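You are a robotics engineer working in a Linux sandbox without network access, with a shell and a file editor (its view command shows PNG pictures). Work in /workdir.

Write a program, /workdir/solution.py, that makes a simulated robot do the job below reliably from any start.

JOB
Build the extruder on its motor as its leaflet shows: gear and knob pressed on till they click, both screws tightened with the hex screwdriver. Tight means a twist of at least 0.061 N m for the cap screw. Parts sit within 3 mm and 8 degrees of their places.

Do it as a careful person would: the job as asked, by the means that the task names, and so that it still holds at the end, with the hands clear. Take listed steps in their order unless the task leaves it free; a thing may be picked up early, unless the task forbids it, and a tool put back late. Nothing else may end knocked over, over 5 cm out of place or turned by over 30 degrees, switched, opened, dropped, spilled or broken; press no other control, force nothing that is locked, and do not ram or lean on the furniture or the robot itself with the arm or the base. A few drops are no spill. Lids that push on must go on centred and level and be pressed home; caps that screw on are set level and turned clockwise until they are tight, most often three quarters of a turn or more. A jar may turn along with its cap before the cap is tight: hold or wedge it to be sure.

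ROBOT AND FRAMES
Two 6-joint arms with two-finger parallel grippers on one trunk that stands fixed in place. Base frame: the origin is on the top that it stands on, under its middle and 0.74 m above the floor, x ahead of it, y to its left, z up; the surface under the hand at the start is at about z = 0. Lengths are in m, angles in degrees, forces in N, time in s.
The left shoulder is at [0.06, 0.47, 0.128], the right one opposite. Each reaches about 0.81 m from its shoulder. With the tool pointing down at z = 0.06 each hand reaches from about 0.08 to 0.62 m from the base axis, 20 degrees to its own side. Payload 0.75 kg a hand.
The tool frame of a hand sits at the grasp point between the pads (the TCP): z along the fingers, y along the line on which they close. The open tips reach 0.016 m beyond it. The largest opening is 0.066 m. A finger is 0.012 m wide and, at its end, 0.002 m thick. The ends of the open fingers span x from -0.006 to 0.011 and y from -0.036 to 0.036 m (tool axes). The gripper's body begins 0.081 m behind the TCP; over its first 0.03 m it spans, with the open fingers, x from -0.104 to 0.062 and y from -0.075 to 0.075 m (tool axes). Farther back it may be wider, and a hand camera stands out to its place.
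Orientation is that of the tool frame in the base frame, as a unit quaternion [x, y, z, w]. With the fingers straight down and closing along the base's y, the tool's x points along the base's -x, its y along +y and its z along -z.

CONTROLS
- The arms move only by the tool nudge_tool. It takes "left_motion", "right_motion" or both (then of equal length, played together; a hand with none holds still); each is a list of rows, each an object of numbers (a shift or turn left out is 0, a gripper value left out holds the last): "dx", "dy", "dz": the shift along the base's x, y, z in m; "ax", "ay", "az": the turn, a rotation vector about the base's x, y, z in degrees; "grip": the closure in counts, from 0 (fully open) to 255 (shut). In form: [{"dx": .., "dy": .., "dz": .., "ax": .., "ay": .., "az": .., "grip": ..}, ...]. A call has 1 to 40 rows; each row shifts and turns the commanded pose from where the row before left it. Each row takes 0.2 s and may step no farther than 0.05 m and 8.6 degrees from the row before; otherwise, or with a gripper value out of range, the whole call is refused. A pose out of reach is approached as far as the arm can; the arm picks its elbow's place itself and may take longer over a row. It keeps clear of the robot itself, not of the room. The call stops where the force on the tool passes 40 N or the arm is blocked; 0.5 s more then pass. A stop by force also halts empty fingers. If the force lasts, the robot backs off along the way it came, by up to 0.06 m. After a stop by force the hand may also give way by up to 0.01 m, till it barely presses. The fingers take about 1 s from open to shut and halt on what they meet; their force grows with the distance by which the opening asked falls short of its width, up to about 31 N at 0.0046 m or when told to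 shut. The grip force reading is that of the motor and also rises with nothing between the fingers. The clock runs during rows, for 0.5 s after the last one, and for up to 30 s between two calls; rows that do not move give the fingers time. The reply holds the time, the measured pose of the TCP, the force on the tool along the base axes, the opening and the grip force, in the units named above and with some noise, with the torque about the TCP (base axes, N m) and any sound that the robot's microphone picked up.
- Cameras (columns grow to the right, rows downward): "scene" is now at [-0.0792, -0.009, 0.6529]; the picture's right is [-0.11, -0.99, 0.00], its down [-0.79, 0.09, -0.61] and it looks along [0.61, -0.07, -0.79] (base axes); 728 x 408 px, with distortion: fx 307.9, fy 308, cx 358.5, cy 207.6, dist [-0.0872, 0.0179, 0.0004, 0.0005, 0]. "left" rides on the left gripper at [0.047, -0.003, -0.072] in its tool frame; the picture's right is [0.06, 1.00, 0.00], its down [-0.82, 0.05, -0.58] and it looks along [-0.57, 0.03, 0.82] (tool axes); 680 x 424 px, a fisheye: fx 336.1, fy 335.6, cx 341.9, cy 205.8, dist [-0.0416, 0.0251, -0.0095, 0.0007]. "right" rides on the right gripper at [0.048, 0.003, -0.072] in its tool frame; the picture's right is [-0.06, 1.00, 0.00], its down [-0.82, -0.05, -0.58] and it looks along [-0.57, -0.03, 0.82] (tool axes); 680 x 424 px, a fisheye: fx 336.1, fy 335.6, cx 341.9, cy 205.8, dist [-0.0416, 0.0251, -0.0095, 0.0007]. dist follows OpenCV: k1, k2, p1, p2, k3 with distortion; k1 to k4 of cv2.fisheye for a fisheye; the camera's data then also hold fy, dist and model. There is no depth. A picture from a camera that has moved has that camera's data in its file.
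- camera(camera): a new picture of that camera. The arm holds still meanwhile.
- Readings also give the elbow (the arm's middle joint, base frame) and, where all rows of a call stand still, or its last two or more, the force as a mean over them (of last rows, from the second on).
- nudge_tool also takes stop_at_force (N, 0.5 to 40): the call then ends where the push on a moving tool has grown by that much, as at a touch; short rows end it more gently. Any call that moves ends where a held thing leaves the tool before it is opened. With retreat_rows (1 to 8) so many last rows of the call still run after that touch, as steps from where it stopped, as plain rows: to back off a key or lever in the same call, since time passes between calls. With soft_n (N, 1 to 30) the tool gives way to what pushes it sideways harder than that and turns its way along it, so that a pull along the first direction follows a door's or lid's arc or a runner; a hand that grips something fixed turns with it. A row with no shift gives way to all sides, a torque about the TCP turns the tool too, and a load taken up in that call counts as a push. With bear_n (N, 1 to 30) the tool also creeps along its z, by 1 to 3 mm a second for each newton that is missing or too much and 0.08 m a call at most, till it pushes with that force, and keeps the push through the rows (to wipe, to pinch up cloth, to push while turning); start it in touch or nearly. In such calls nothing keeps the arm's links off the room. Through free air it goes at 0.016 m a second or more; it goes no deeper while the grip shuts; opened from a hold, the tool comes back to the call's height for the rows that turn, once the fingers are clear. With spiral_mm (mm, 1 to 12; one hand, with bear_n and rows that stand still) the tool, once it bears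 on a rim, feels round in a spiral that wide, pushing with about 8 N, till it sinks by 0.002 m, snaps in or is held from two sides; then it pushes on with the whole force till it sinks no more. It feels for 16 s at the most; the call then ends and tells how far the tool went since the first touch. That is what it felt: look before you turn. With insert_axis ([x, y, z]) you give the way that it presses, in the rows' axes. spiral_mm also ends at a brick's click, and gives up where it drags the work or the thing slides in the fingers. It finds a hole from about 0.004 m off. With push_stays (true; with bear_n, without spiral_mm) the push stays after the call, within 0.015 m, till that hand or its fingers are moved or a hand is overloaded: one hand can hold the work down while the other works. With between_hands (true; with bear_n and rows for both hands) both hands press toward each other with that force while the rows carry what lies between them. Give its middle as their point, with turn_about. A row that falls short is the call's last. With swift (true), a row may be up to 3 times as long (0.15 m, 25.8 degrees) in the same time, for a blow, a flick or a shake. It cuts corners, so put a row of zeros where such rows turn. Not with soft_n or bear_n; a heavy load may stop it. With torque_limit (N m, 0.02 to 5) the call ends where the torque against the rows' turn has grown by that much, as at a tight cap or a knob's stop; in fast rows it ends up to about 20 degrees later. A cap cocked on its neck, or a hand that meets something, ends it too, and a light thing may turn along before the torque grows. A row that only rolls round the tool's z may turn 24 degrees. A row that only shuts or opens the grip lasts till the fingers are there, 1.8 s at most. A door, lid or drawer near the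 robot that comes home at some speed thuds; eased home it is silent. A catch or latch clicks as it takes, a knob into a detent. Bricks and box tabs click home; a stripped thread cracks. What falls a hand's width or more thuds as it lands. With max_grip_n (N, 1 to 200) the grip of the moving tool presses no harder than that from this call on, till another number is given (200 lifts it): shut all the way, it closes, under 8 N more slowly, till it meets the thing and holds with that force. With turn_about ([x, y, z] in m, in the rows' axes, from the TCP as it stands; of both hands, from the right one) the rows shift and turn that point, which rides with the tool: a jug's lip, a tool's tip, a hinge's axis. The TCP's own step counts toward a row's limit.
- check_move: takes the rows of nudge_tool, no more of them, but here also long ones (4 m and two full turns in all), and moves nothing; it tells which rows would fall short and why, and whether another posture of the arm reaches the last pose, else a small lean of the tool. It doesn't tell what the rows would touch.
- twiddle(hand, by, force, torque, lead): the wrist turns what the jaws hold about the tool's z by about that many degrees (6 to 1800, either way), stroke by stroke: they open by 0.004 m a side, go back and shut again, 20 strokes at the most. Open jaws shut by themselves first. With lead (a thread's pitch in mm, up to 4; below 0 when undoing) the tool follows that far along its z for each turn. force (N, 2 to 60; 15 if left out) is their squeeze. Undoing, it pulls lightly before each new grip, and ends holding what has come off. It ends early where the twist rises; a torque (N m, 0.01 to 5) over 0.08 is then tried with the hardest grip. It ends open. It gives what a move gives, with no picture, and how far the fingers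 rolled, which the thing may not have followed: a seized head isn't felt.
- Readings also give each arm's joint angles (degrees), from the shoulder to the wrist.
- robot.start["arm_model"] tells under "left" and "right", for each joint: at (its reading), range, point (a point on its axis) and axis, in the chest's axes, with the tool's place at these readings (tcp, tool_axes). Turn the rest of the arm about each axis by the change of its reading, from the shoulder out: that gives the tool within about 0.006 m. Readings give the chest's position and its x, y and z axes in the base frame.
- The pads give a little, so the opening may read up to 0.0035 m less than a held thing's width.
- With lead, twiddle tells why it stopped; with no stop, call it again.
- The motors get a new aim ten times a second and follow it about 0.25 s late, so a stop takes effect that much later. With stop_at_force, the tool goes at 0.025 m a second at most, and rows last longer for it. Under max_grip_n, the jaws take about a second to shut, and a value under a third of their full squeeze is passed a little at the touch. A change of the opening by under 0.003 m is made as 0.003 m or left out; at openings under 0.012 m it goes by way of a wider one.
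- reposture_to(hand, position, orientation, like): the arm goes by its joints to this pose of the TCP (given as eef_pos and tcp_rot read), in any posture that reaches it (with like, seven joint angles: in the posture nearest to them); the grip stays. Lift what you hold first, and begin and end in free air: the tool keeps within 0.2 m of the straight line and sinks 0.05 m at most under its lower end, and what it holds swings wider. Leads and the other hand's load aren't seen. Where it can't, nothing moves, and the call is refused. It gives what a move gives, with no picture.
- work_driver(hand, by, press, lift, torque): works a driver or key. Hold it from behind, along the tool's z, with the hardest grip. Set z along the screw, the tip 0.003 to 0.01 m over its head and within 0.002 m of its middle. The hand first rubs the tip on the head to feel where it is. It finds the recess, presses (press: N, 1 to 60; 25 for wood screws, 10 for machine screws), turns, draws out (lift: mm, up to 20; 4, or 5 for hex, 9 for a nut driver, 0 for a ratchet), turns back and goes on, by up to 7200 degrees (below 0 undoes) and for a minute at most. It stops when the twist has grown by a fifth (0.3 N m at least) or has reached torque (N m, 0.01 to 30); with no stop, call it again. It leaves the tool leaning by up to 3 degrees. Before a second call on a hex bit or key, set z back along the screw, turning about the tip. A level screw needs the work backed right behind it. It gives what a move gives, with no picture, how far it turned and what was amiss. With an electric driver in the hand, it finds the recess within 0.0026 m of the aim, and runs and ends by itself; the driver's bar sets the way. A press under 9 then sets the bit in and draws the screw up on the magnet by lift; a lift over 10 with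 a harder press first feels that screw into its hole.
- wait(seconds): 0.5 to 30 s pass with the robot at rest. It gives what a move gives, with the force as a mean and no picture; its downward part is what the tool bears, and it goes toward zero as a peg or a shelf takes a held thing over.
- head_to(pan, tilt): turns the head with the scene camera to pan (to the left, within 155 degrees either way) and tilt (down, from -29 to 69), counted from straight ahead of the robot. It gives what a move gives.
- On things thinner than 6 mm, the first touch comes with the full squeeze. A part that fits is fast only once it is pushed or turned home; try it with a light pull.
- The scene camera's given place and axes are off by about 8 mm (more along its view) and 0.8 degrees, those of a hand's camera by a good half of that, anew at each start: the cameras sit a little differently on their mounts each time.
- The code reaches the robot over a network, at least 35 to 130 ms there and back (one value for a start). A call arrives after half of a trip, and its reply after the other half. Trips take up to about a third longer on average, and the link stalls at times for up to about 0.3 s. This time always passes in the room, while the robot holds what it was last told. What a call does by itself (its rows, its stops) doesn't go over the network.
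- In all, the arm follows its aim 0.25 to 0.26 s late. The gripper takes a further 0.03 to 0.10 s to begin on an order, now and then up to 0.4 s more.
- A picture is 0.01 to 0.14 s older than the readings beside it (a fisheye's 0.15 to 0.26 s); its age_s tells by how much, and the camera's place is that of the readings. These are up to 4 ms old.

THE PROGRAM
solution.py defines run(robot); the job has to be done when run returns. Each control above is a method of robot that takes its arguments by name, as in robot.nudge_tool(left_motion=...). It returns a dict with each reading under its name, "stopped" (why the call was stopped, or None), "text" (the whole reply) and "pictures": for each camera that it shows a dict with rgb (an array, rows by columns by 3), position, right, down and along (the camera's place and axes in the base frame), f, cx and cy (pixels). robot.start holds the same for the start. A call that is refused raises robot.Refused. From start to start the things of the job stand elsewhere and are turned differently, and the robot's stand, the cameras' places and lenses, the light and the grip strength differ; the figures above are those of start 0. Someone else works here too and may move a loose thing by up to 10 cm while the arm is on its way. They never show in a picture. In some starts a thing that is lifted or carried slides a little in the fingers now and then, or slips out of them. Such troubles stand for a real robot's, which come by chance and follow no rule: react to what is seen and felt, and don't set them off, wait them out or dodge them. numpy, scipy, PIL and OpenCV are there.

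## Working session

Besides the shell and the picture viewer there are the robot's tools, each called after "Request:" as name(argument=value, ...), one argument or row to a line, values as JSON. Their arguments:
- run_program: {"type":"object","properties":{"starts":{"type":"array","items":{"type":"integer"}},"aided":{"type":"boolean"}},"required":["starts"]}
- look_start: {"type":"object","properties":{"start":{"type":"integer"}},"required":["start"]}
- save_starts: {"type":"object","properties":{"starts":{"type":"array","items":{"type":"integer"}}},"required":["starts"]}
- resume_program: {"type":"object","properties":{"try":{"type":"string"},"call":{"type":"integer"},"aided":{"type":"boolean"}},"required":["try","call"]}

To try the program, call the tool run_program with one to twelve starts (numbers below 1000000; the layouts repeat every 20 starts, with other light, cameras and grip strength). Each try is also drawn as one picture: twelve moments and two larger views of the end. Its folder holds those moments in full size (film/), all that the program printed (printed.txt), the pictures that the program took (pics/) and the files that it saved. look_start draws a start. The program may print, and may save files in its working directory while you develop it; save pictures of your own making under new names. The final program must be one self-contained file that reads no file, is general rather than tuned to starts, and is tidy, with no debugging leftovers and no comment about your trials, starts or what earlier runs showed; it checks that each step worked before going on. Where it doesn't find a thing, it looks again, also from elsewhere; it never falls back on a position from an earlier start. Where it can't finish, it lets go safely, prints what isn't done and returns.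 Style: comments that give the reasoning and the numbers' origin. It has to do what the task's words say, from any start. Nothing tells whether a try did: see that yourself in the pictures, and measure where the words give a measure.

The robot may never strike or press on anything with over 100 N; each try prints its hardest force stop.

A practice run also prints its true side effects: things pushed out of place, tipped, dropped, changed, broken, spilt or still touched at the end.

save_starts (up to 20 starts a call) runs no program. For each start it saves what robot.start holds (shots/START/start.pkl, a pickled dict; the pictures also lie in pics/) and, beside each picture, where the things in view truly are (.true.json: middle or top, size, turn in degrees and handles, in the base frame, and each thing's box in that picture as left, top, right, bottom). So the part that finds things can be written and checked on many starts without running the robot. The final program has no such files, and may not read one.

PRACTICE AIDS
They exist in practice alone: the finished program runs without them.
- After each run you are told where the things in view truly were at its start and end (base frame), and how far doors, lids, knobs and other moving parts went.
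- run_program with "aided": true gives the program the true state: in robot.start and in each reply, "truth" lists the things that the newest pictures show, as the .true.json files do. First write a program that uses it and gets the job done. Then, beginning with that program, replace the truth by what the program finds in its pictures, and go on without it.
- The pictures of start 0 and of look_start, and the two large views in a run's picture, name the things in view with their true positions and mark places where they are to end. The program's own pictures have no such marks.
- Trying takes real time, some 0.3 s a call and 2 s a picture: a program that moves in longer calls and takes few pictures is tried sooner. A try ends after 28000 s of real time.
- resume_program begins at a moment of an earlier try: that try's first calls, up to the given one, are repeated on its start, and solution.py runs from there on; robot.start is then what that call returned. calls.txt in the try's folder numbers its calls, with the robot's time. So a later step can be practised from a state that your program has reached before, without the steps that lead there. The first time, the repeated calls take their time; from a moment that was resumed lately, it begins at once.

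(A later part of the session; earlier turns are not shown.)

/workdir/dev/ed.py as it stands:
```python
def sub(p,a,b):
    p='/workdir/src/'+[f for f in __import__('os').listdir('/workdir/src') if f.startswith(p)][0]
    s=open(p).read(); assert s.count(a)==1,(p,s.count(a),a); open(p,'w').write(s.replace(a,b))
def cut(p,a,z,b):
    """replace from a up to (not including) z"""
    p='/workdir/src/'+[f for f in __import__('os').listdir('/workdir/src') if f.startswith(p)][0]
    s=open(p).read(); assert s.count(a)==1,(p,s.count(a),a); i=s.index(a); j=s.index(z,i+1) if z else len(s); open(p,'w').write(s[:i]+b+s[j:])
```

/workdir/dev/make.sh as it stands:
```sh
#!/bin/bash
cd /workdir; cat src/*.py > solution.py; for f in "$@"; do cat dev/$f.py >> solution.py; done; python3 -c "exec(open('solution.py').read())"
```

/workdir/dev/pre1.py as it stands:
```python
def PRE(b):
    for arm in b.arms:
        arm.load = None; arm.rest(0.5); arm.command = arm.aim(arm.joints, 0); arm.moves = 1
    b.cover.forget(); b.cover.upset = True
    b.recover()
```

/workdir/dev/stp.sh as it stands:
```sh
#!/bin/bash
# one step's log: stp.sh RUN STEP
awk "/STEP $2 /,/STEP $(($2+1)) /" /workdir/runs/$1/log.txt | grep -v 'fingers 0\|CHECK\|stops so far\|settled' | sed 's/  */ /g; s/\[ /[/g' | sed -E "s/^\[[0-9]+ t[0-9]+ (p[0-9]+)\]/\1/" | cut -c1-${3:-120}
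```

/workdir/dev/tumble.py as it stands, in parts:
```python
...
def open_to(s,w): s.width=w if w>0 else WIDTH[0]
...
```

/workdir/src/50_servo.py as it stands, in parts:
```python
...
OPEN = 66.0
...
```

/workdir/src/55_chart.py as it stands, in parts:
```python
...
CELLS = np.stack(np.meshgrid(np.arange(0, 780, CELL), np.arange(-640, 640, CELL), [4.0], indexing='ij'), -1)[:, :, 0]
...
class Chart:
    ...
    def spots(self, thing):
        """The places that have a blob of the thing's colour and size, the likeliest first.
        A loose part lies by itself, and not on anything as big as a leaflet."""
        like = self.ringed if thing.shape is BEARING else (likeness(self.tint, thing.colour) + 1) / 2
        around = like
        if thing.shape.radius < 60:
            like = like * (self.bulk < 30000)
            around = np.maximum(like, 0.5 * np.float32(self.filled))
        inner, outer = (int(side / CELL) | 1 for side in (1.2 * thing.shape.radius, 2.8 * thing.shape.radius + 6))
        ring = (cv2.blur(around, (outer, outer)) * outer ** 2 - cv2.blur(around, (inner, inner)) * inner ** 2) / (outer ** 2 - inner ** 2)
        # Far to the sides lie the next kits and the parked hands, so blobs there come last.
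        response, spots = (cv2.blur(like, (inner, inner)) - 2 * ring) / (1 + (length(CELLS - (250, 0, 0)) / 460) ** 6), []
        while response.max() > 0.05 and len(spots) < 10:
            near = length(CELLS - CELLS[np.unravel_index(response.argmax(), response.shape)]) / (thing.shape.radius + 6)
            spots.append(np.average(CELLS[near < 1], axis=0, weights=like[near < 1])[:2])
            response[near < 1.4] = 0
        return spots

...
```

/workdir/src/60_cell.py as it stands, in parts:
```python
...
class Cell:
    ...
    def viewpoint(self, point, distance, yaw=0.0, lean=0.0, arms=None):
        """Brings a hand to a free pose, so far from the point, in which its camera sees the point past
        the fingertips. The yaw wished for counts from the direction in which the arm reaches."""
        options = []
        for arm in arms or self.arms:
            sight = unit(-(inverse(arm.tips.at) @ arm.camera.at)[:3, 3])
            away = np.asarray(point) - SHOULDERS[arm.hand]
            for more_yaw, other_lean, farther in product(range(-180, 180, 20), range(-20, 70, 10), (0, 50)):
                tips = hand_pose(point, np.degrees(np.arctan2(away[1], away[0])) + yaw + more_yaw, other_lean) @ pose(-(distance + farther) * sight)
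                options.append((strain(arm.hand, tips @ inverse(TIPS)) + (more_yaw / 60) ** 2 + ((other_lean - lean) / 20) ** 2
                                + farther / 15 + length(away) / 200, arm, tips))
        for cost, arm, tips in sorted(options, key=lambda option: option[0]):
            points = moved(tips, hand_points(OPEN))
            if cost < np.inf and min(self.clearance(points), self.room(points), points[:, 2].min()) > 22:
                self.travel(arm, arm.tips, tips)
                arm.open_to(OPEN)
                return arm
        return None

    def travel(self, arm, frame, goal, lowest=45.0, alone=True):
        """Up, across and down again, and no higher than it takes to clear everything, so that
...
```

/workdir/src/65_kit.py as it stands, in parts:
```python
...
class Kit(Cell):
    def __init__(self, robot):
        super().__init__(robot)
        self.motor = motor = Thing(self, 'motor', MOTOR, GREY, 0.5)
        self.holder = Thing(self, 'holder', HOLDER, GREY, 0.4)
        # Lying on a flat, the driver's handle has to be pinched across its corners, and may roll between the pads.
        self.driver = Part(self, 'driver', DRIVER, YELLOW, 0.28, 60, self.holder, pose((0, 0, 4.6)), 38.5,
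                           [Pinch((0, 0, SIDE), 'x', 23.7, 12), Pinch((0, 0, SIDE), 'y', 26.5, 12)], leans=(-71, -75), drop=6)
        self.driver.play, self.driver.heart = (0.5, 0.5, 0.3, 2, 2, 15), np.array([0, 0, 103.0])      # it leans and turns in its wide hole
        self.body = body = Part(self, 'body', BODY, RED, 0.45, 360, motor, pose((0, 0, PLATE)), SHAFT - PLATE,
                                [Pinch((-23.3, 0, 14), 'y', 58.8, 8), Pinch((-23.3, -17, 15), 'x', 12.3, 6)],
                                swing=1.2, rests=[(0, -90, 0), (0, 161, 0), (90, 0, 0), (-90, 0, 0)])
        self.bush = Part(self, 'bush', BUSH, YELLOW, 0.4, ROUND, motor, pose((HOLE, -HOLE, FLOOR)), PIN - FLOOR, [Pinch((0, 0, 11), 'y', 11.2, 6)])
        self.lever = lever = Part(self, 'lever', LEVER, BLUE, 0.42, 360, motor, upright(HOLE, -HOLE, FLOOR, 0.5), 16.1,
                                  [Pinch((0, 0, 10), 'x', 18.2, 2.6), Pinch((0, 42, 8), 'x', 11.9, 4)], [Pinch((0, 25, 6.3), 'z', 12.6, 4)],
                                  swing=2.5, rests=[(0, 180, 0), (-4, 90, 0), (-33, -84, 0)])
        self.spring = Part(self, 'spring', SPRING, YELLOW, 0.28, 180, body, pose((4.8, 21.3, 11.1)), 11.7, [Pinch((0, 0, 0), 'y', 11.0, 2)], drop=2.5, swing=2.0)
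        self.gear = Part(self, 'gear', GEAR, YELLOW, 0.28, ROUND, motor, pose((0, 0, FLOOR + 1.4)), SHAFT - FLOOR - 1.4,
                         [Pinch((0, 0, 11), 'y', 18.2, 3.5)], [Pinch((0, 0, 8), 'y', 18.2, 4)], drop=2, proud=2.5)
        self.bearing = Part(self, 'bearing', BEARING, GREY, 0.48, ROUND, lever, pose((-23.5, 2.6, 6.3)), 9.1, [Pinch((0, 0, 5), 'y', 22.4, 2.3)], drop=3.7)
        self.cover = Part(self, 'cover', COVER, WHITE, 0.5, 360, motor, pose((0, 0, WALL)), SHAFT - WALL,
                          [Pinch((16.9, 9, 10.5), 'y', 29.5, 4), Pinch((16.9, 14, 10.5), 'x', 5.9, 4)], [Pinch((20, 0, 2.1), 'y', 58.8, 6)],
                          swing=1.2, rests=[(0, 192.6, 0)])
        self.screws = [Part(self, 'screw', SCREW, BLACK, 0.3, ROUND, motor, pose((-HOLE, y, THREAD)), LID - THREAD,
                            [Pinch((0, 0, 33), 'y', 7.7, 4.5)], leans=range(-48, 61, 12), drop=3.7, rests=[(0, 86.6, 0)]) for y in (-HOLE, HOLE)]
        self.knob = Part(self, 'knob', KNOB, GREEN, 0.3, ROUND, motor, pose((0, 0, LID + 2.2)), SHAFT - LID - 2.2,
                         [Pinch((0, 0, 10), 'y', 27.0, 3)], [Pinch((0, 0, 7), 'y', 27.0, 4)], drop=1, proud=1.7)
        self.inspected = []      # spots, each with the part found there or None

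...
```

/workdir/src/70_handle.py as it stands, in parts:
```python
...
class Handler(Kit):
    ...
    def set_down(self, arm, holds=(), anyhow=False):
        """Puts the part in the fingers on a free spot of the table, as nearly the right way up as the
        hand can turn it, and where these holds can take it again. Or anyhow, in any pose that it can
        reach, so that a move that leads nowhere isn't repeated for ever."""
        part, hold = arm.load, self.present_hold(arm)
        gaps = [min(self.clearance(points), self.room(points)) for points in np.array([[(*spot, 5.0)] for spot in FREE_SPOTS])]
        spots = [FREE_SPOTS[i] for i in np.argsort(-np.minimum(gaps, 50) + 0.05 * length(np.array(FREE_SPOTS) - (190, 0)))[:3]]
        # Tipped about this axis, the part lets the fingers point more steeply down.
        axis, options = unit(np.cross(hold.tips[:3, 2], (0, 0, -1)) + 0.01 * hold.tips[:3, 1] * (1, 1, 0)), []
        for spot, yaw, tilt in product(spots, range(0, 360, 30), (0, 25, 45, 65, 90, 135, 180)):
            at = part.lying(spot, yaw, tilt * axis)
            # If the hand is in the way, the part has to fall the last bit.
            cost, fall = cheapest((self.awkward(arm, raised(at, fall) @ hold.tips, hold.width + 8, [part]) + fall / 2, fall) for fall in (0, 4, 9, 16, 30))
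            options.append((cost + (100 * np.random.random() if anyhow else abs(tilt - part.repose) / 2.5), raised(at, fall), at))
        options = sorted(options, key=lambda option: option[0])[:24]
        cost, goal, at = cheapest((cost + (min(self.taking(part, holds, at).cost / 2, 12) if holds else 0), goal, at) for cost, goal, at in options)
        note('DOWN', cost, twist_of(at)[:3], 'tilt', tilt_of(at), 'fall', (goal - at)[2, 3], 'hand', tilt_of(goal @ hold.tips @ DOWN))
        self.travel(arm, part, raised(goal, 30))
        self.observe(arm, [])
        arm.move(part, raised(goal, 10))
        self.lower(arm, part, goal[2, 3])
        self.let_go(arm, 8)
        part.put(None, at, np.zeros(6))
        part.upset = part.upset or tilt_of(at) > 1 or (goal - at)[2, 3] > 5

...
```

View /workdir/dev/a.png

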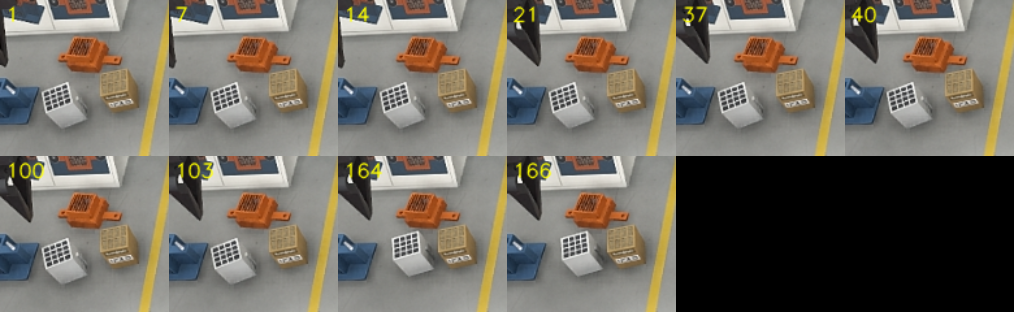

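```bash
cd /workdir/dev; cat > /tmp/e1.py <<'E'
from ed import *
sub('60','''                self.travel(arm, arm.tips, tips)
                arm.open_to(OPEN)''','''                self.travel(arm, arm.tips, tips, lowest=75)      # over the next kit's things, some of which hardly show
                arm.open_to(OPEN)''')
sub('55','''        A loose part lies by itself, and not on anything as big as a leaflet."""''','''        A loose part lies by itself, and neither on anything as big as a leaflet nor back among the leaflets' stands."""''')
sub('55','''like = like * (self.bulk < 30000)''','''like = like * (self.bulk < 30000) * (CELLS[..., 0] < 620)''')
sub('65','''swing=1.2, rests=[(0, 192.6, 0)])''','''swing=1.2, rests=[(0, 192.6, 0), (0, 90, 0), (0, -90, 0), (90, 0, 0), (-90, 0, 0)])''')
sub('70','''(0, 25, 45, 65, 90, 135, 180)''','''(0, 25, 45, 65, 80, 90, 135, 180)''')
E
PYTHONPATH=. python3 /tmp/e1.py; python3 rec.py 039_start18:36:cover:1 039_start18:15:cover:1 039_start18:39:cover:2 2>&1 | cut -c1-150;  timeout 500 python3 tumble.py 1 cover 2>&1 | tail -15 | cut -c1-160; cat tumble.py
```

```text
039_start18:36:cover:1 [170.  40.] [170.  40.]
       lead cover (0, 0, 0) 0.15 0.15
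       lead cover (0, 192.6, 0) 0.24 0.15
       lead cover (0, 90, 0) 0.66 0.51
       lead cover (0, -90, 0) 0.76 0.61
       lead cover (90, 0, 0) 0.61 0.50
       lead cover (-90, 0, 0) 0.68 0.68
  -> cover 93 50.1s
039_start18:15:cover:1 [239.05  10.02] [239.05  10.02]
       lead cover (0, 0, 0) 0.50 0.85
       lead cover (0, 192.6, 0) 0.86 0.87
       lead cover (0, 90, 0) 0.22 0.72
       lead cover (0, -90, 0) 0.28 0.74
       lead cover (90, 0, 0) 0.21 0.72
       lead cover (-90, 0, 0) 0.18 0.70
  -> cover 167 52.9s
039_start18:39:cover:2 [549.34 403.68] [328.18 452.78]
       lead cover (0, 0, 0) 0.26 0.70
       lead cover (0, 192.6, 0) 0.45 0.80
       lead cover (0, 90, 0) 0.31 0.61
       lead cover (0, -90, 0) 0.40 0.61
       lead cover (90, 0, 0) 0.39 0.61
       lead cover (-90, 0, 0) 0.29 0.61
  -> cover 172 5.6s
cover (340, 70) [157. 127.] 168 g36 >65/0 0 ok 1s
cover (340, 70) [ 201. -119.] 90 g14 >45/4 0 ok 2s
cover (290, -130) [190. 235.] 90 g54 >0/9 0 ok 1s
cover (340, -30) [166.  71.] 90 g90 90 g90 FAIL the fingers cannot get at the cover 1s
cover (290, -80) [355.  92.] 90 g90 90 g90 FAIL the fingers cannot get at the cover 1s
cover (290, -80) [ 219. -246.] 168 g4 >135/0 167 g19 >90/4 90 g14 >90/0 90 ok 3s
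# dry run of fetch for tumbled parts: ideal robot, parts roll to rest when let go
from rests import *
def send(self,commands,turning=7.5,**k):
    for c in commands: self.joints=self.chain.joints=c+droop(self.hand,c)-self.way*SLACK; self.command=c
Arm.send=send; Arm.rest=lambda s,t:None; Arm.anchor=lambda s:None
def open_to(s,w): s.width=w if w>0 else WIDTH[0]
WIDTH=[0]; Arm.open_to=open_to
Cell.observe=lambda s,arm,things,view=None:things+[arm.load]
Cell.travel=lambda s,arm,frame,goal,**k:arm.send([arm.joints_at(frame,goal)])
_g=Handler.grasp
def grasp(s,part,hold): WIDTH[0]=hold.width-1; _g(s,part,hold)
Handler.grasp=grasp
COM={}; TRAIL=[]
def rest_of(p,at,rng):
    c=COM.setdefault(p.name,com(p.shape)) if p.name not in COM else COM[p.name]
    d0=-at[2,:3]; d,_=settle(p.shape,d0+0.02*rng.normal(size=3),c)
    ax=np.cross(d,d0); R_=at[:3,:3]@turn(unit(ax+1e-9)*np.degrees(np.arccos(np.clip(d@d0,-1,1))))
    t=pose(rotation=R_); t=pose((*(moved(at,c)-moved(t,c))[:2],-moved(t,np.concatenate([s.corners for s in p.shape.solids]))[:,2].min()))@t
    if p.name in('bush','bearing') and tilt_of(t)>170: t=t@pose(p.heart)@pose(rotation=turn((0,180,0)))@pose(-p.heart)
    return t
def find(s,p):
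    p.put(None,rest_of(p,p.at,RNG),np.zeros(6)); TRAIL.append(round(tilt_of(p.at)))
Kit.find=find; RNG=np.random.default_rng(int(sys.argv[1]))
ORDER=['body','bush','lever','spring','gear','bearing','cover','screw','driver','knob']
def note(*a):
    if a[0]=='DOWN': TRAIL.append(f'>{a[4]:.0f}/{a[6]:.0f}')
    if a[0]=='GRAB': TRAIL.append(f'g{a[7]:.0f}')
import lib; lib.note=note
for name in sys.argv[2:] or ORDER:
    for k in range(int(os.environ.get("N",6))):
        r=R(); r.start=pickle.load(open('../shots/0/start.pkl','rb')); b=Builder(r)
        m=[(290,-80),(340,-30),(340,70),(290,20),(290,-130)][RNG.integers(5)]
        b.motor.put(None,upright(*m),np.zeros(6)); b.holder.put(None,upright(m[0]+55,m[1]-250),np.zeros(6)); b.motor.known=b.holder.known=True
        for p in b.things:
            if isinstance(p,Part) and (ORDER.index(p.name)<ORDER.index(name) or p is b.driver): p.put(p.base,p.seat,np.zeros(6)); p.known=True; p.seated=p is not b.driver
        p=[t for t in b.things if t.name==name][0]; rests=p.rests[1:]+[(0,180,0)]*(name in('gear','knob'))
        rest=max(rests,key=length) if os.environ.get("UP") else rests[k%len(rests)]
        while True:
            spot=np.array([RNG.uniform(150,400),RNG.uniform(-250,250)]); p.known=False
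            if b.clearance(np.array([[*spot,5.0]]))>min(49,p.shape.radius+12): break
        p.lay(spot,0,RNG.uniform(0,360),0,rest); p.known=p.upset=True; p.seated=False; TRAIL.clear(); t0=time.time()
        try:
            try: b.fetch(p)
            except Setback: b.fetch(p)
            res="ok"
        except (Setback,Unfinished) as e: res='FAIL '+str(e)
        print(name,m,spot.round(),*TRAIL,res,f'{time.time()-t0:.0f}s',flush=True)
```

```bash
cd /workdir/dev; cat > /tmp/e1.py <<'E'
from ed import *
sub('65','''swing=1.2, rests=[(0, 192.6, 0), (0, 90, 0), (0, -90, 0), (90, 0, 0), (-90, 0, 0)])''','''swing=1.2, rests=[(0, 192.6, 0)])''')
sub('70','''        for spot, yaw, tilt in product(spots, range(0, 360, 30), (0, 25, 45, 65, 80, 90, 135, 180)):
''','''        tilts = (0, 25, 45, 65, 80 if part is self.cover else 90, 135, 180)      # at 90 the cover would stay standing on its edge
        for spot, yaw, tilt in product(spots, range(0, 360, 30), tilts):
''')
E
PYTHONPATH=. python3 /tmp/e1.py; UP=1 N=16 timeout 500 python3 tumble.py 2 cover 2>&1 | tail -16 | cut -c1-160
```

```text
cover (290, -130) [225. 157.] 168 g36 >80/0 0 ok 1s
cover (340, -30) [ 291. -175.] 168 g28 >80/9 0 ok 1s
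cover (290, -80) [373. 138.] 167 g19 >65/9 0 ok 1s
cover (290, -80) [371.  90.] 167 g19 >80/30 0 ok 1s
cover (340, 70) [235.  11.] 168 g20 >80/30 0 ok 1s
cover (290, -130) [246. 237.] 167 g35 >65/0 0 ok 1s
cover (290, -80) [384. 125.] 168 g52 >65/0 0 ok 1s
cover (290, -80) [ 161. -102.] 167 g11 >135/0 167 g19 >135/0 167 g19 >180/0 168 g36 >65/0 0 ok 4s
cover (290, -130) [377. 231.] 168 g36 >65/0 0 ok 1s
cover (340, -30) [317. 202.] 167 g19 >80/30 0 ok 1s
cover (290, -80) [351. 162.] 168 g36 >65/0 0 ok 1s
cover (290, 20) [ 176. -248.] 168 g20 >80/0 0 ok 1s
cover (290, -80) [ 386. -128.] 167 g19 >135/0 168 g20 >80/30 0 ok 2s
cover (290, -130) [188. -55.] 168 g28 >80/9 0 ok 1s
cover (340, 70) [224.  76.] 168 g28 >65/0 0 ok 1s
cover (340, 70) [ 199. -217.] 168 g36 >65/0 0 ok 1s
```

```bash
cd /workdir/dev; echo 'LAST = 9' >> pre1.py; ./make.sh wrap state pre1
```

```text
(no output)
```

Request:
resume_program(
  try="038_start18",
  call=385,
)

```text
start 18: the program ran to its end; ended at 936 s after 208 calls; force stops 0; side effects: none; picture: runs/040_start18/film.png
truly, at the start (base frame, m): extruder body middle [0.369, 0.111, 0.011], turned -95.0 degrees; pivot bush middle [0.309, 0.108, 0.008], turned -16.0 degrees; tension lever middle [0.197, 0.15, 0.007], turned 2.0 degrees; idler bearing middle [0.228, -0.05, 0.004], turned 166.0 degrees; extruder cover middle [0.398, 0.229, 0.007], turned -175.0 degrees; pressure spring middle [0.219, -0.221, 0.005], turned -10.0 degrees; cap screw middle [0.395, -0.2, 0.022], turned 90.0 degrees; cap screw middle [0.395, -0.234, 0.022], turned 90.0 degrees; drive gear middle [0.078, -0.203, 0.007], turned -59.0 degrees; feed knob middle [0.432, 0.006, 0.007], turned -138.0 degrees; spent cartridge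 middle [0.342, 0.335, 0.028], turned -78.0 degrees; hex screwdriver middle [0.393, -0.281, 0.076], turned -90.0 degrees; spring rest middle [0.295, -0.27, 0.003], turned -90.0 degrees; extruder leaflet middle [0.598, 0.022, 0.133], turned -90.0 degrees; new cartridge middle [0.311, 0.433, 0.028], turned -155.0 degrees; fan hood middle [0.44, 0.43, 0.02], turned -96.0 degrees
truly, at the end (base frame, m): extruder body middle [0.34, -0.03, 0.071], turned -90.0 degrees; tension lever middle [0.354, -0.025, 0.073], turned -90.0 degrees; extruder cover middle [0.34, -0.031, 0.089], turned -90.0 degrees; cap screw middle [0.395, -0.234, 0.022], turned 90.0 degrees; feed knob middle [0.433, 0.012, 0.007], turned -132.0 degrees; hex screwdriver middle [0.393, -0.281, 0.076], turned -90.0 degrees; spent cartridge middle [0.342, 0.335, 0.028], turned -78.0 degrees; new cartridge middle [0.311, 0.433, 0.028], turned -155.0 degrees; spring rest middle [0.295, -0.27, 0.003], turned -90.0 degrees; fan hood middle [0.44, 0.43, 0.02], turned -96.0 degrees; filter tub middle [0.33, 0.59, 0.033], turned -90.0 degrees
Built.
sim 936 s, 567 calls, 39 pictures, cpu 55 s
```

```bash
cd /workdir; dev/stp.sh 040_start18 8 130 | grep -v 'see \|lead' | head -30; cat src/10_math.py src/20_shape.py
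```

```text
p0 STEP 8 put in the cover
p3 PLAN cover right inf best put 0.68 lean 12.00 tilt 165.19
p3 GRAB right 31.18 (-10, 0, 0) from top 154.11 tilt 11.22
p6 took cover [0.15 0.8 1.44 -10.27 -0.06 0.39] width 57.50
p7 held [0. 0. -6. 0. 0. 0.] 57.50
p7 DOWN 66.62 [174.26 2.46 23.76] tilt 135.00 fall 0.00 hand 20.94
p8 lower -0.18 lag -0.18 push 4.02
p10 PLAN cover right inf best put 0.68 lean 12.00 tilt 165.80
p10 GRAB right 20.97 (0, 0, 0) from top 132.00 tilt 33.80
p13 took cover [-0.79 -0.32 -0.46 0.01 -0.11 0.01] width 58.00
p14 held [0.11 -0.05 -6.02 0.07 0.3 0.01] 58.00
p14 DOWN 46.24 [173.16 -5.45 26.69] tilt 65.00 fall 0.00 hand 67.42
p15 lower -0.14 lag 1.36 push -0.12
p19 PLAN cover right 1.32 best put 0.68 lean 12.00 tilt 0.02
p22 took cover [0.29 0.29 -0.52 -0.15 0.11 0.13] width 28.80
p23 held [-0.27 -0.04 -4.05 0.02 0.13 0.01] 28.80
p25 grip [-0.4 -0.05 -3.87 -0.03 1.16 0.06] doubt [0.33 0.26 0.61 0.46 0.69 0.33]
p25 lower 0.57 lag 0.57 push 1.97
p25 lowered [0.04 -0.09 0.57 0.15 0.06 -0.1 ]
p26 placed cover [-0.22 -0.35 0.59 0.05 0.08 0.3 ] True
p26 STEP 9 put in the screw
from collections import namedtuple
from contextlib import suppress
from copy import copy
from functools import partial
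from itertools import chain, combinations, product

import cv2
import numpy as np
from scipy import ndimage
from scipy.spatial import ConvexHull, cKDTree
from scipy.spatial.transform import Rotation

# Lengths are in mm and angles in degrees throughout; only the calls to the robot use metres.
# A pose is a 4 x 4 matrix that takes points from a thing's own frame into its parent's.


class Setback(Exception):
    """A step went wrong in a way that another try may mend."""


class Unfinished(Exception):
    """The job can't go on."""


def turn(vector):
    """Rotation matrix of a rotation vector in degrees."""
    return cv2.Rodrigues(np.radians(np.asarray(vector, float)))[0]


def turn_of(matrix):
    return Rotation.from_matrix(matrix[:3, :3]).as_rotvec(degrees=True)


def pose(place=(0, 0, 0), rotation=np.eye(3)):
    result = np.eye(4)
    result[:3, :3], result[:3, 3] = rotation, place
    return result


def upright(x, y, z=0.0, yaw=0.0):
    return pose((x, y, z), turn((0, 0, yaw)))


def twist(six):
    """Pose of a shift and a rotation vector."""
    return pose(six[:3], turn(six[3:]))


def twist_of(matrix):
    return np.r_[matrix[:3, 3], turn_of(matrix)]


def inverse(matrix):
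    return pose(-matrix[:3, 3] @ matrix[:3, :3], matrix[:3, :3].T)


def carried(matrix):
    """Takes a small shift and turn (six numbers) from a pose's own axes into its parent's."""
    rotation = matrix[:3, :3]
    return np.block([[rotation, np.radians(np.cross(matrix[:3, 3], rotation.T).T)], [np.zeros((3, 3)), rotation]])


def between(start, end, share):
    swing = turn_of(end[:3, :3] @ start[:3, :3].T)
    return pose(start[:3, 3] + share * (end[:3, 3] - start[:3, 3]), turn(share * swing) @ start[:3, :3])


def raised(matrix, height):
    return pose((0, 0, height)) @ matrix


def moved(matrix, points):
    return np.asarray(points, float) @ matrix[:3, :3].T + matrix[:3, 3]


def yaw_of(matrix):
    return np.degrees(np.arctan2(matrix[1, 0], matrix[0, 0]))


def tilt_of(matrix):
    return np.degrees(np.arccos(np.clip(matrix[2, 2], -1, 1)))


def wrapped(angle, period=360.0):
    return (angle + period / 2) % period - period / 2


def length(vectors):
    return np.linalg.norm(vectors, axis=-1)


def unit(vectors):
    return vectors / np.maximum(length(vectors), 1e-9)[..., None]


# ---------------------------------------------------------------------------------------------
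# Shapes: what the things look like, as edges to find and as solids that hide them
# ---------------------------------------------------------------------------------------------

class Solid:
    """A convex solid given by its corners. Its edges are looked for unless it is plain."""

    def __init__(self, corners, plain=False):
        self.corners, self.plain = np.array(corners, float), plain
        planes = ConvexHull(self.corners).equations
        planes = planes[np.unique(np.round(planes, 3) + 0.0, axis=0, return_index=True)[1]]
        self.normals, self.offsets = planes[:, :3], planes[:, 3]

    def heights(self, points):
        return points @ self.normals.T + self.offsets

    def distance(self, points):
        """How far outside the points lie (too little near a corner); below zero inside."""
        return self.heights(points).max(-1)

    def hides(self, points, way, margin):
        rate = way @ self.normals.T
        at = (margin - self.heights(points)) / np.where(np.abs(rate) < 1e-9, 1e-9, rate)
        leaves = rate > -1e-9
        return np.where(leaves, 0, at).max(1, initial=0) < np.where(leaves, at, 1).min(1, initial=1)

    def edges(self, spacing):
        on = np.abs(self.heights(self.corners)) < 0.01
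        return [line(*self.corners[on[:, i] & on[:, j]], spacing, self.normals[i], self.normals[j])
                for i, j in combinations(range(len(self.normals)), 2) if np.sum(on[:, i] & on[:, j]) == 2]

    def sides(self, eye, spacing):
        return []


class Post:
    """A cylinder along z."""

    def __init__(self, x, y, radius, low, high, plain=False):
        self.middle, self.radius, self.low, self.high, self.plain = np.array([x, y], float), radius, low, high, plain
        self.corners = np.r_[polygon(16, radius, low), polygon(16, radius, high)] + (x, y, 0)

    def distance(self, points):
        return np.maximum(length(points[..., :2] - self.middle) - self.radius,
                          np.maximum(self.low - points[..., 2], points[..., 2] - self.high))

    def hides(self, points, way, margin):
        off, square = points[:, :2] - self.middle, np.sum(way[:, :2] ** 2, 1) + 1e-9
        nearest = -np.sum(off * way[:, :2], 1) / square
        half = np.sqrt(np.maximum(nearest ** 2 - (np.sum(off ** 2, 1) - (self.radius + margin) ** 2) / square, 0))
        ends = (np.array([[self.low - margin], [self.high + margin]]) - points[:, 2]) / (way[:, 2] + 1e-9)
        return (np.maximum(np.maximum(ends.min(0), nearest - half), 0)
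                < np.minimum(np.minimum(ends.max(0), nearest + half), 1))

    def edges(self, spacing):
        return [circle(*self.middle, self.radius, z, spacing, face) for z, face in ((self.low, -1), (self.high, 1))]

    def sides(self, eye, spacing):
        """The two lines along which the eye grazes the cylinder."""
        off = eye[:2] - self.middle
        if length(off) < 1.5 * self.radius:
            return []
        angles = np.arctan2(off[1], off[0]) + np.array([1, -1]) * np.arccos(self.radius / length(off))
        feet = self.middle + self.radius * np.c_[np.cos(angles), np.sin(angles)]
        return [line((*foot, self.low), (*foot, self.high), spacing) for foot in feet]


class Roller(Post):
    """A cylinder along x: a post with its x and z swapped."""

    def __init__(self, radius, low, high):
        super().__init__(0, 0, radius, low, high)
        self.corners = self.corners[:, ::-1]

    def distance(self, points):
        return super().distance(points[..., ::-1])

    def hides(self, points, way, margin):
        return super().hides(points[:, ::-1], way[:, ::-1], margin)

    def edges(self, spacing):
        return [[column[:, ::-1] for column in edge] for edge in super().edges(spacing)]

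    def sides(self, eye, spacing):
        return [[column[:, ::-1] for column in edge] for edge in super().sides(eye[::-1], spacing)]


def box(x0, x1, y0, y1, z0, z1, yaw=0.0, plain=False):
    return Solid(moved(upright(0, 0, 0, yaw), list(product((x0, x1), (y0, y1), (z0, z1)))), plain)


def polygon(count, radius, z):
    angles = np.arange(count) * 2 * np.pi / count
    return np.c_[radius * np.cos(angles), radius * np.sin(angles), np.full(count, float(z))]


def line(start, end, spacing, one=np.zeros(3), other=np.zeros(3)):
    """Points along an edge, with its direction and the normals of the two faces that meet in it."""
    start, end = np.array(start, float), np.array(end, float)
    count = max(1, int(length(end - start) / spacing))
    points = start + (np.arange(count)[:, None] + 0.5) / count * (end - start)
    return (points, *(np.tile(v, (count, 1)) for v in (unit(end - start), one, other)))


def circle(x, y, radius, z, spacing, face=0):
    out = polygon(max(16, int(2 * np.pi * radius / spacing)), 1.0, 0.0)
    return ([x, y, z] + radius * out, np.cross([0, 0, 1], out), out * abs(face), np.tile([0.0, 0.0, face], (len(out), 1)))


class Shape:
    """A rigid thing made of solids, with rings (x, y, radius, z) and lines marked on it."""

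    def __init__(self, solids=(), rings=(), lines=(), spacing=1.2):
        self.solids, self.spacing = list(solids), spacing
        parts = []
        for solid in self.solids:
            for edge in solid.edges(spacing) * (not solid.plain):
                # Where two solids are flush or run into each other there is no edge to see.
                points, _, one, other = edge
                beside = points + 0.15 * unit(np.array([one + other, one - 0.5 * other, other - 0.5 * one]))
                real = np.all([np.ones(beside.shape[:2])] + [s.distance(beside) > 0 for s in self.solids if s is not solid], (0, 1))
                parts.append([column[real] for column in edge])
        parts += [circle(*ring, spacing) for ring in rings] + [line(a, b, spacing) for a, b in lines]
        self.points, self.along, self.one, self.other = (np.concatenate(c) for c in zip(np.zeros((4, 0, 3)), *parts))
        self.corners = np.concatenate([self.points[::20]] + [solid.corners for solid in self.solids])
        self.middle = (self.corners.min(0) + self.corners.max(0)) / 2
        self.radius, self.size = length(self.corners - self.middle).max(), np.sort(np.ptp(self.corners, axis=0))
        # Bevels and blur make a thing look some 0.25 mm thicker or thinner, and so nearer or farther by this share.
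        self.blur = max(0.003, 0.25 / max(self.size[0], 1.0))

    def distance(self, points):
        return np.min([solid.distance(points) for solid in self.solids], axis=0)

    def hides(self, points, eye, margin=-0.05):
        """Which of the points have one of the solids between them and the eye."""
        hidden = np.zeros(len(points), bool)
        for solid in self.solids:
            hidden |= solid.hides(points, eye - points, margin)
        return hidden

    def edges(self, eye):
        """Edge points, their directions, whether each is seen from the eye, and whether it is a fold
        between two faces in view, which has less contrast than an outline."""
        sides = [side for s in self.solids if not s.plain for side in s.sides(eye, self.spacing)]
        points, along, one, other = (np.concatenate(c) for c in zip((self.points, self.along, self.one, self.other), *sides))
        one, other = np.sum((eye - points) * one, 1), np.sum((eye - points) * other, 1)
        return points, along, (np.maximum(one, other) >= 0) & ~self.hides(points, eye), (one > 0) & (other > 0)
```

```bash
cd /workdir; sed -n 44,100p src/40_parts.py; cat src/45_world.py; python3 -m pyflakes --version; python3 -m pylint --version; python3 -m ruff --version
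```

```text
# Their colours, as View.tint gives them.
RED, BLUE, GREEN, YELLOW = (0.8, 0, 0), (-0.4, 0.47, 0), (-0.62, -0.45, 0), (0.22, -0.9, 0)
WHITE, GREY, BLACK = (0, 0, 0.26), (0, 0, -0.7), (0, 0, -1.7)

# The hand is described from the middle of the fingertips' ends, which lies here in the tool's frame.
TIPS = pose((3.8, 0, 14.5))
# A finger's inner face has a far edge, an end, and beside that a near outer edge; y counts outwards.
FAR, FAR_END, NEAR_END, OUTER_END, OUTER = np.array([(-24.5, 5.37, -53.8), (-4.89, -0.16, -0.2), (4.88, -0.02, 0.19),
                                                     (4.88, 1.48, 0.19), (11.82, 16.24, -33.8)])


def surface(corners, counts):
    """A grid over the faces of a six-sided solid, whose corners come in the order of itertools.product."""
    shares = np.array([s for s in product(*(np.linspace(0, 1, n) for n in counts)) if 0 in s or 1 in s])
    return np.prod(np.where(np.array(list(product((0, 1), repeat=3))), shares[:, None], 1 - shares[:, None]), 2) @ corners


def taper(end, root, counts):
    """The surface between two level rectangles, each given as x0, x1, y0, y1, z."""
    return surface(np.array([(x, y, part[4]) for part in (end, root) for x in part[:2] for y in part[2:4]]), counts)


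FINGER = (-5.5, 5.5, 0, 1.8, 0), (-22.7, 14.3, 5, 22, -49), (-30, 22, 6, 25, -95)      # its section at three heights
FINGER_POINTS = np.r_[taper(*FINGER[:2], (17, 8, 4)), taper(*FINGER[1:], (6, 6, 3))]
PALM_POINTS = np.r_[taper((-36, 28, -75, 75, -95), (-36, 28, -75, 75, -145), (4, 6, 12)),
                    taper((-108, 58, -28, 28, -95), (-108, 58, -28, 28, -145), (4, 13, 5)),
                    taper((28, 58, -20, 20, -79), (28, 58, -20, 20, -95), (2, 4, 4)),
                    taper((-40, 32, -36, 36, -145), (-40, 32, -36, 36, -250), (6, 4, 4))]


def both_sides(points, width):
    """Points of one finger, put on both at this opening."""
    out = np.asarray(points, float) + (0, width / 2, 0)
    return np.array([out, out * (1, -1, 1)])


def hand_points(width):
    return np.concatenate([*both_sides(FINGER_POINTS, width), PALM_POINTS])


def finger_solids(width):
    return Shape([Solid(corners, plain=True) for corners in both_sides(taper(*FINGER[:2], (2, 2, 2)), width)])


def finger_edges(width):
    return Shape(lines=both_sides([(FAR, FAR_END), (FAR_END, NEAR_END), (OUTER_END, OUTER)], width).reshape(-1, 2, 3))


# ---------------------------------------------------------------------------------------------
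# What is known of where things are: a tree of frames under one Kalman filter. Every picture of
# a thing corrects the thing, the camera's mount and the arm's joint readings together.
# ---------------------------------------------------------------------------------------------

class Frame:
    """An uncertain pose in a parent frame, or on the table if the parent is None."""

    def __init__(self, world, parent, local, spreads):
        self.world, self.slot = world, slice(len(world.cov), len(world.cov) + len(spreads))
        world.cov = np.pad(world.cov, (0, len(spreads)))
        world.frames.append(self)
        self.put(parent, local, spreads)

    def put(self, parent, local, spreads):
        """Forgets what was known, and starts from this pose with these standard deviations."""
        self.parent, self.local = parent, local
        self.fade(0.0, spreads)

    def fade(self, kept, spreads):
        self.world.cov[self.slot] *= kept
        self.world.cov[:, self.slot] *= kept
        self.loosen(np.sqrt(1 - kept ** 2) * np.array(spreads))

    def loosen(self, spreads, *ways):
        """Adds these standard deviations, and one along each of the ways, which mix the unknowns."""
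        rows = np.vstack([np.diag(spreads), *ways])
        self.world.cov[self.slot, self.slot] += rows.T @ rows

    def turn_by(self, change):
        """Takes other axes for the same thing."""
        slopes = carried(inverse(change))
        self.world.cov[self.slot] = slopes @ self.world.cov[self.slot]
        self.world.cov[:, self.slot] = self.world.cov[:, self.slot] @ slopes.T
        self.local = self.local @ change

    @property
    def at(self):
        return self.parent.at @ self.local if self.parent else self.local

    def slopes(self, into):
        """How the frame moves, in the given axes, with each of the filter's unknowns."""
        slopes = self.parent.slopes(into) if self.parent else np.zeros((6, len(self.world.cov)))
        slopes[:, self.slot] = carried(into @ self.at)
        return slopes

    def correct(self, change):
        self.local = self.local @ twist(change)


class Chain(Frame):
    """An arm up to its tool. Its unknowns are how far each joint truly stands from its reading,
    and how much more the shoulder gives when the arm reaches out."""

    def __init__(self, world, hand):
        super().__init__(world, None, np.zeros(7), np.zeros(7))
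        self.hand, self.joints = hand, np.zeros(6)

    def errors(self, joints):
        return self.local[:6] + np.eye(6)[1] * self.local[6] * np.sin(np.radians(joints[1]))

    @property
    def at(self):
        return tool_at(self.hand, self.joints + self.errors(self.joints))

    def slopes(self, into):
        frames = links(self.hand, self.joints + self.errors(self.joints))
        columns = [carried(into @ frame)[:, 3 + axis] for frame, axis in zip(frames, AXES)]
        slopes = np.zeros((6, len(self.world.cov)))
        slopes[:, self.slot] = np.transpose(columns + [columns[1] * np.sin(np.radians(self.joints[1]))])
        return slopes

    def correct(self, change):
        self.local = self.local + change


class World:
    def __init__(self):
        self.frames, self.cov = [], np.zeros((0, 0))

    @staticmethod
    def slopes(frame, other):
        into = inverse(frame.at)
        return frame.slopes(into) - other.slopes(into)

    def doubt(self, frame, other):
        """The covariance of a frame's pose as seen from another, in its own axes."""
        slopes = self.slopes(frame, other)
        return slopes @ self.cov @ slopes.T

    def learn(self, frame, camera, fit, depth=0.003, weight=1.0):
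        """Takes in a fit. However many edge points it has, shape and lens are only so exact:
        0.1 mm and 0.15 degrees, and that share of the distance."""
        floor = np.diag(np.square([0.1] * 3 + [0.15] * 3))
        floor[:3, :3] += np.outer(*[depth * inverse(fit.at)[:3, 3]] * 2)
        soften = weight * np.linalg.inv(np.eye(6) + weight * fit.information @ floor)
        information, pull, done = soften @ fit.information, soften @ fit.pull, np.zeros(len(self.cov))
        for _ in range(3):
            slopes = self.slopes(frame, camera)
            off = twist_of(inverse(camera.at @ fit.at) @ frame.at) - slopes @ done
            gain = self.cov @ slopes.T @ np.linalg.inv(np.eye(6) + information @ slopes @ self.cov @ slopes.T)
            change = gain @ (pull - information @ off) - done
            for each in self.frames:
                each.correct(change[each.slot])
            done += change
        self.cov -= gain @ information @ slopes @ self.cov
        self.cov = (self.cov + self.cov.T) / 2
python3.13: No module named pyflakes
python3.13: No module named pylint
python3.13: No module named ruff
```

```bash
cd /workdir; ls; ls dev src; wc -l src/*; cat dev/make.sh; grep -n "note(" src/*.py | wc -l
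```

```text
dev
pics
runs
shots
solution.py
src
start0
dev:
70_old.py
a.png
a1.png
a2.png
aid.py
an1.py
b.png
ba0.py
ba1.py
base.py
bear.pkl
bear.py
bear2.pkl
bear2.py
bundle.py
c.png
cal.py
cal2.py
cam.py
cleartest.py
col.py
droop.py
droop2.py
droop3.py
dry.py
dyn.py
dyn2.py
ed.py
exp1.py
exp2.py
exp3.py
exp4.py
exp5.py
exp6.py
exp7.py
exp8.py
f5.py
fing.py
fing2.py
fing3.py
fing4.py
g1.py
g2.py
gn.py
h1.py
h2.py
held.py
hold.pkl
hold.py
hold2.py
kin0.pkl
kin0.py
kin1.py
kin2.py
kin3.py
kin4.pkl
kin4.py
kin5.py
kin6.py
kin7.pkl
kin7.py
kin8.py
lay.py
lay2.py
lg.sh
lib.py
m0.png
m12.png
m18.png
m6.png
make.sh
masks.py
mont.py
mot.py
n1.py
off.py
p2.py
parts.py
pick.py
plantest.py
pre1.py
r1.txt
r2.txt
raw.py
raw2.py
raw3.py
raws.py
rec.py
rec2.py
refit.py
refit2.py
res.py
rests.py
show.py
slip.py
slipd.py
spots.py
src_033
src_old
st.py
state.py
stp.sh
t1.py
t1.txt
t2.py
t2.txt
t3.py
t4.py
t5.py
t6.py
t7.py
t8.py
tape.py
tip.py
tip2.py
tr.py
tumble.py
wrap.py
z1.py
zoom.py

src:
10_math.py
15_arm.py
20_shape.py
30_view.py
40_parts.py
45_world.py
50_servo.py
55_chart.py
60_cell.py
65_kit.py
70_handle.py
80_build.py
    93 src/10_math.py
    74 src/15_arm.py
   149 src/20_shape.py
   239 src/30_view.py
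    90 src/40_parts.py
   109 src/45_world.py
   207 src/50_servo.py
    86 src/55_chart.py
   260 src/60_cell.py
   280 src/65_kit.py
   331 src/70_handle.py
   377 src/80_build.py
  2295 total
#!/bin/bash
cd /workdir; cat src/*.py > solution.py; for f in "$@"; do cat dev/$f.py >> solution.py; done; python3 -c "exec(open('solution.py').read())"
35
```

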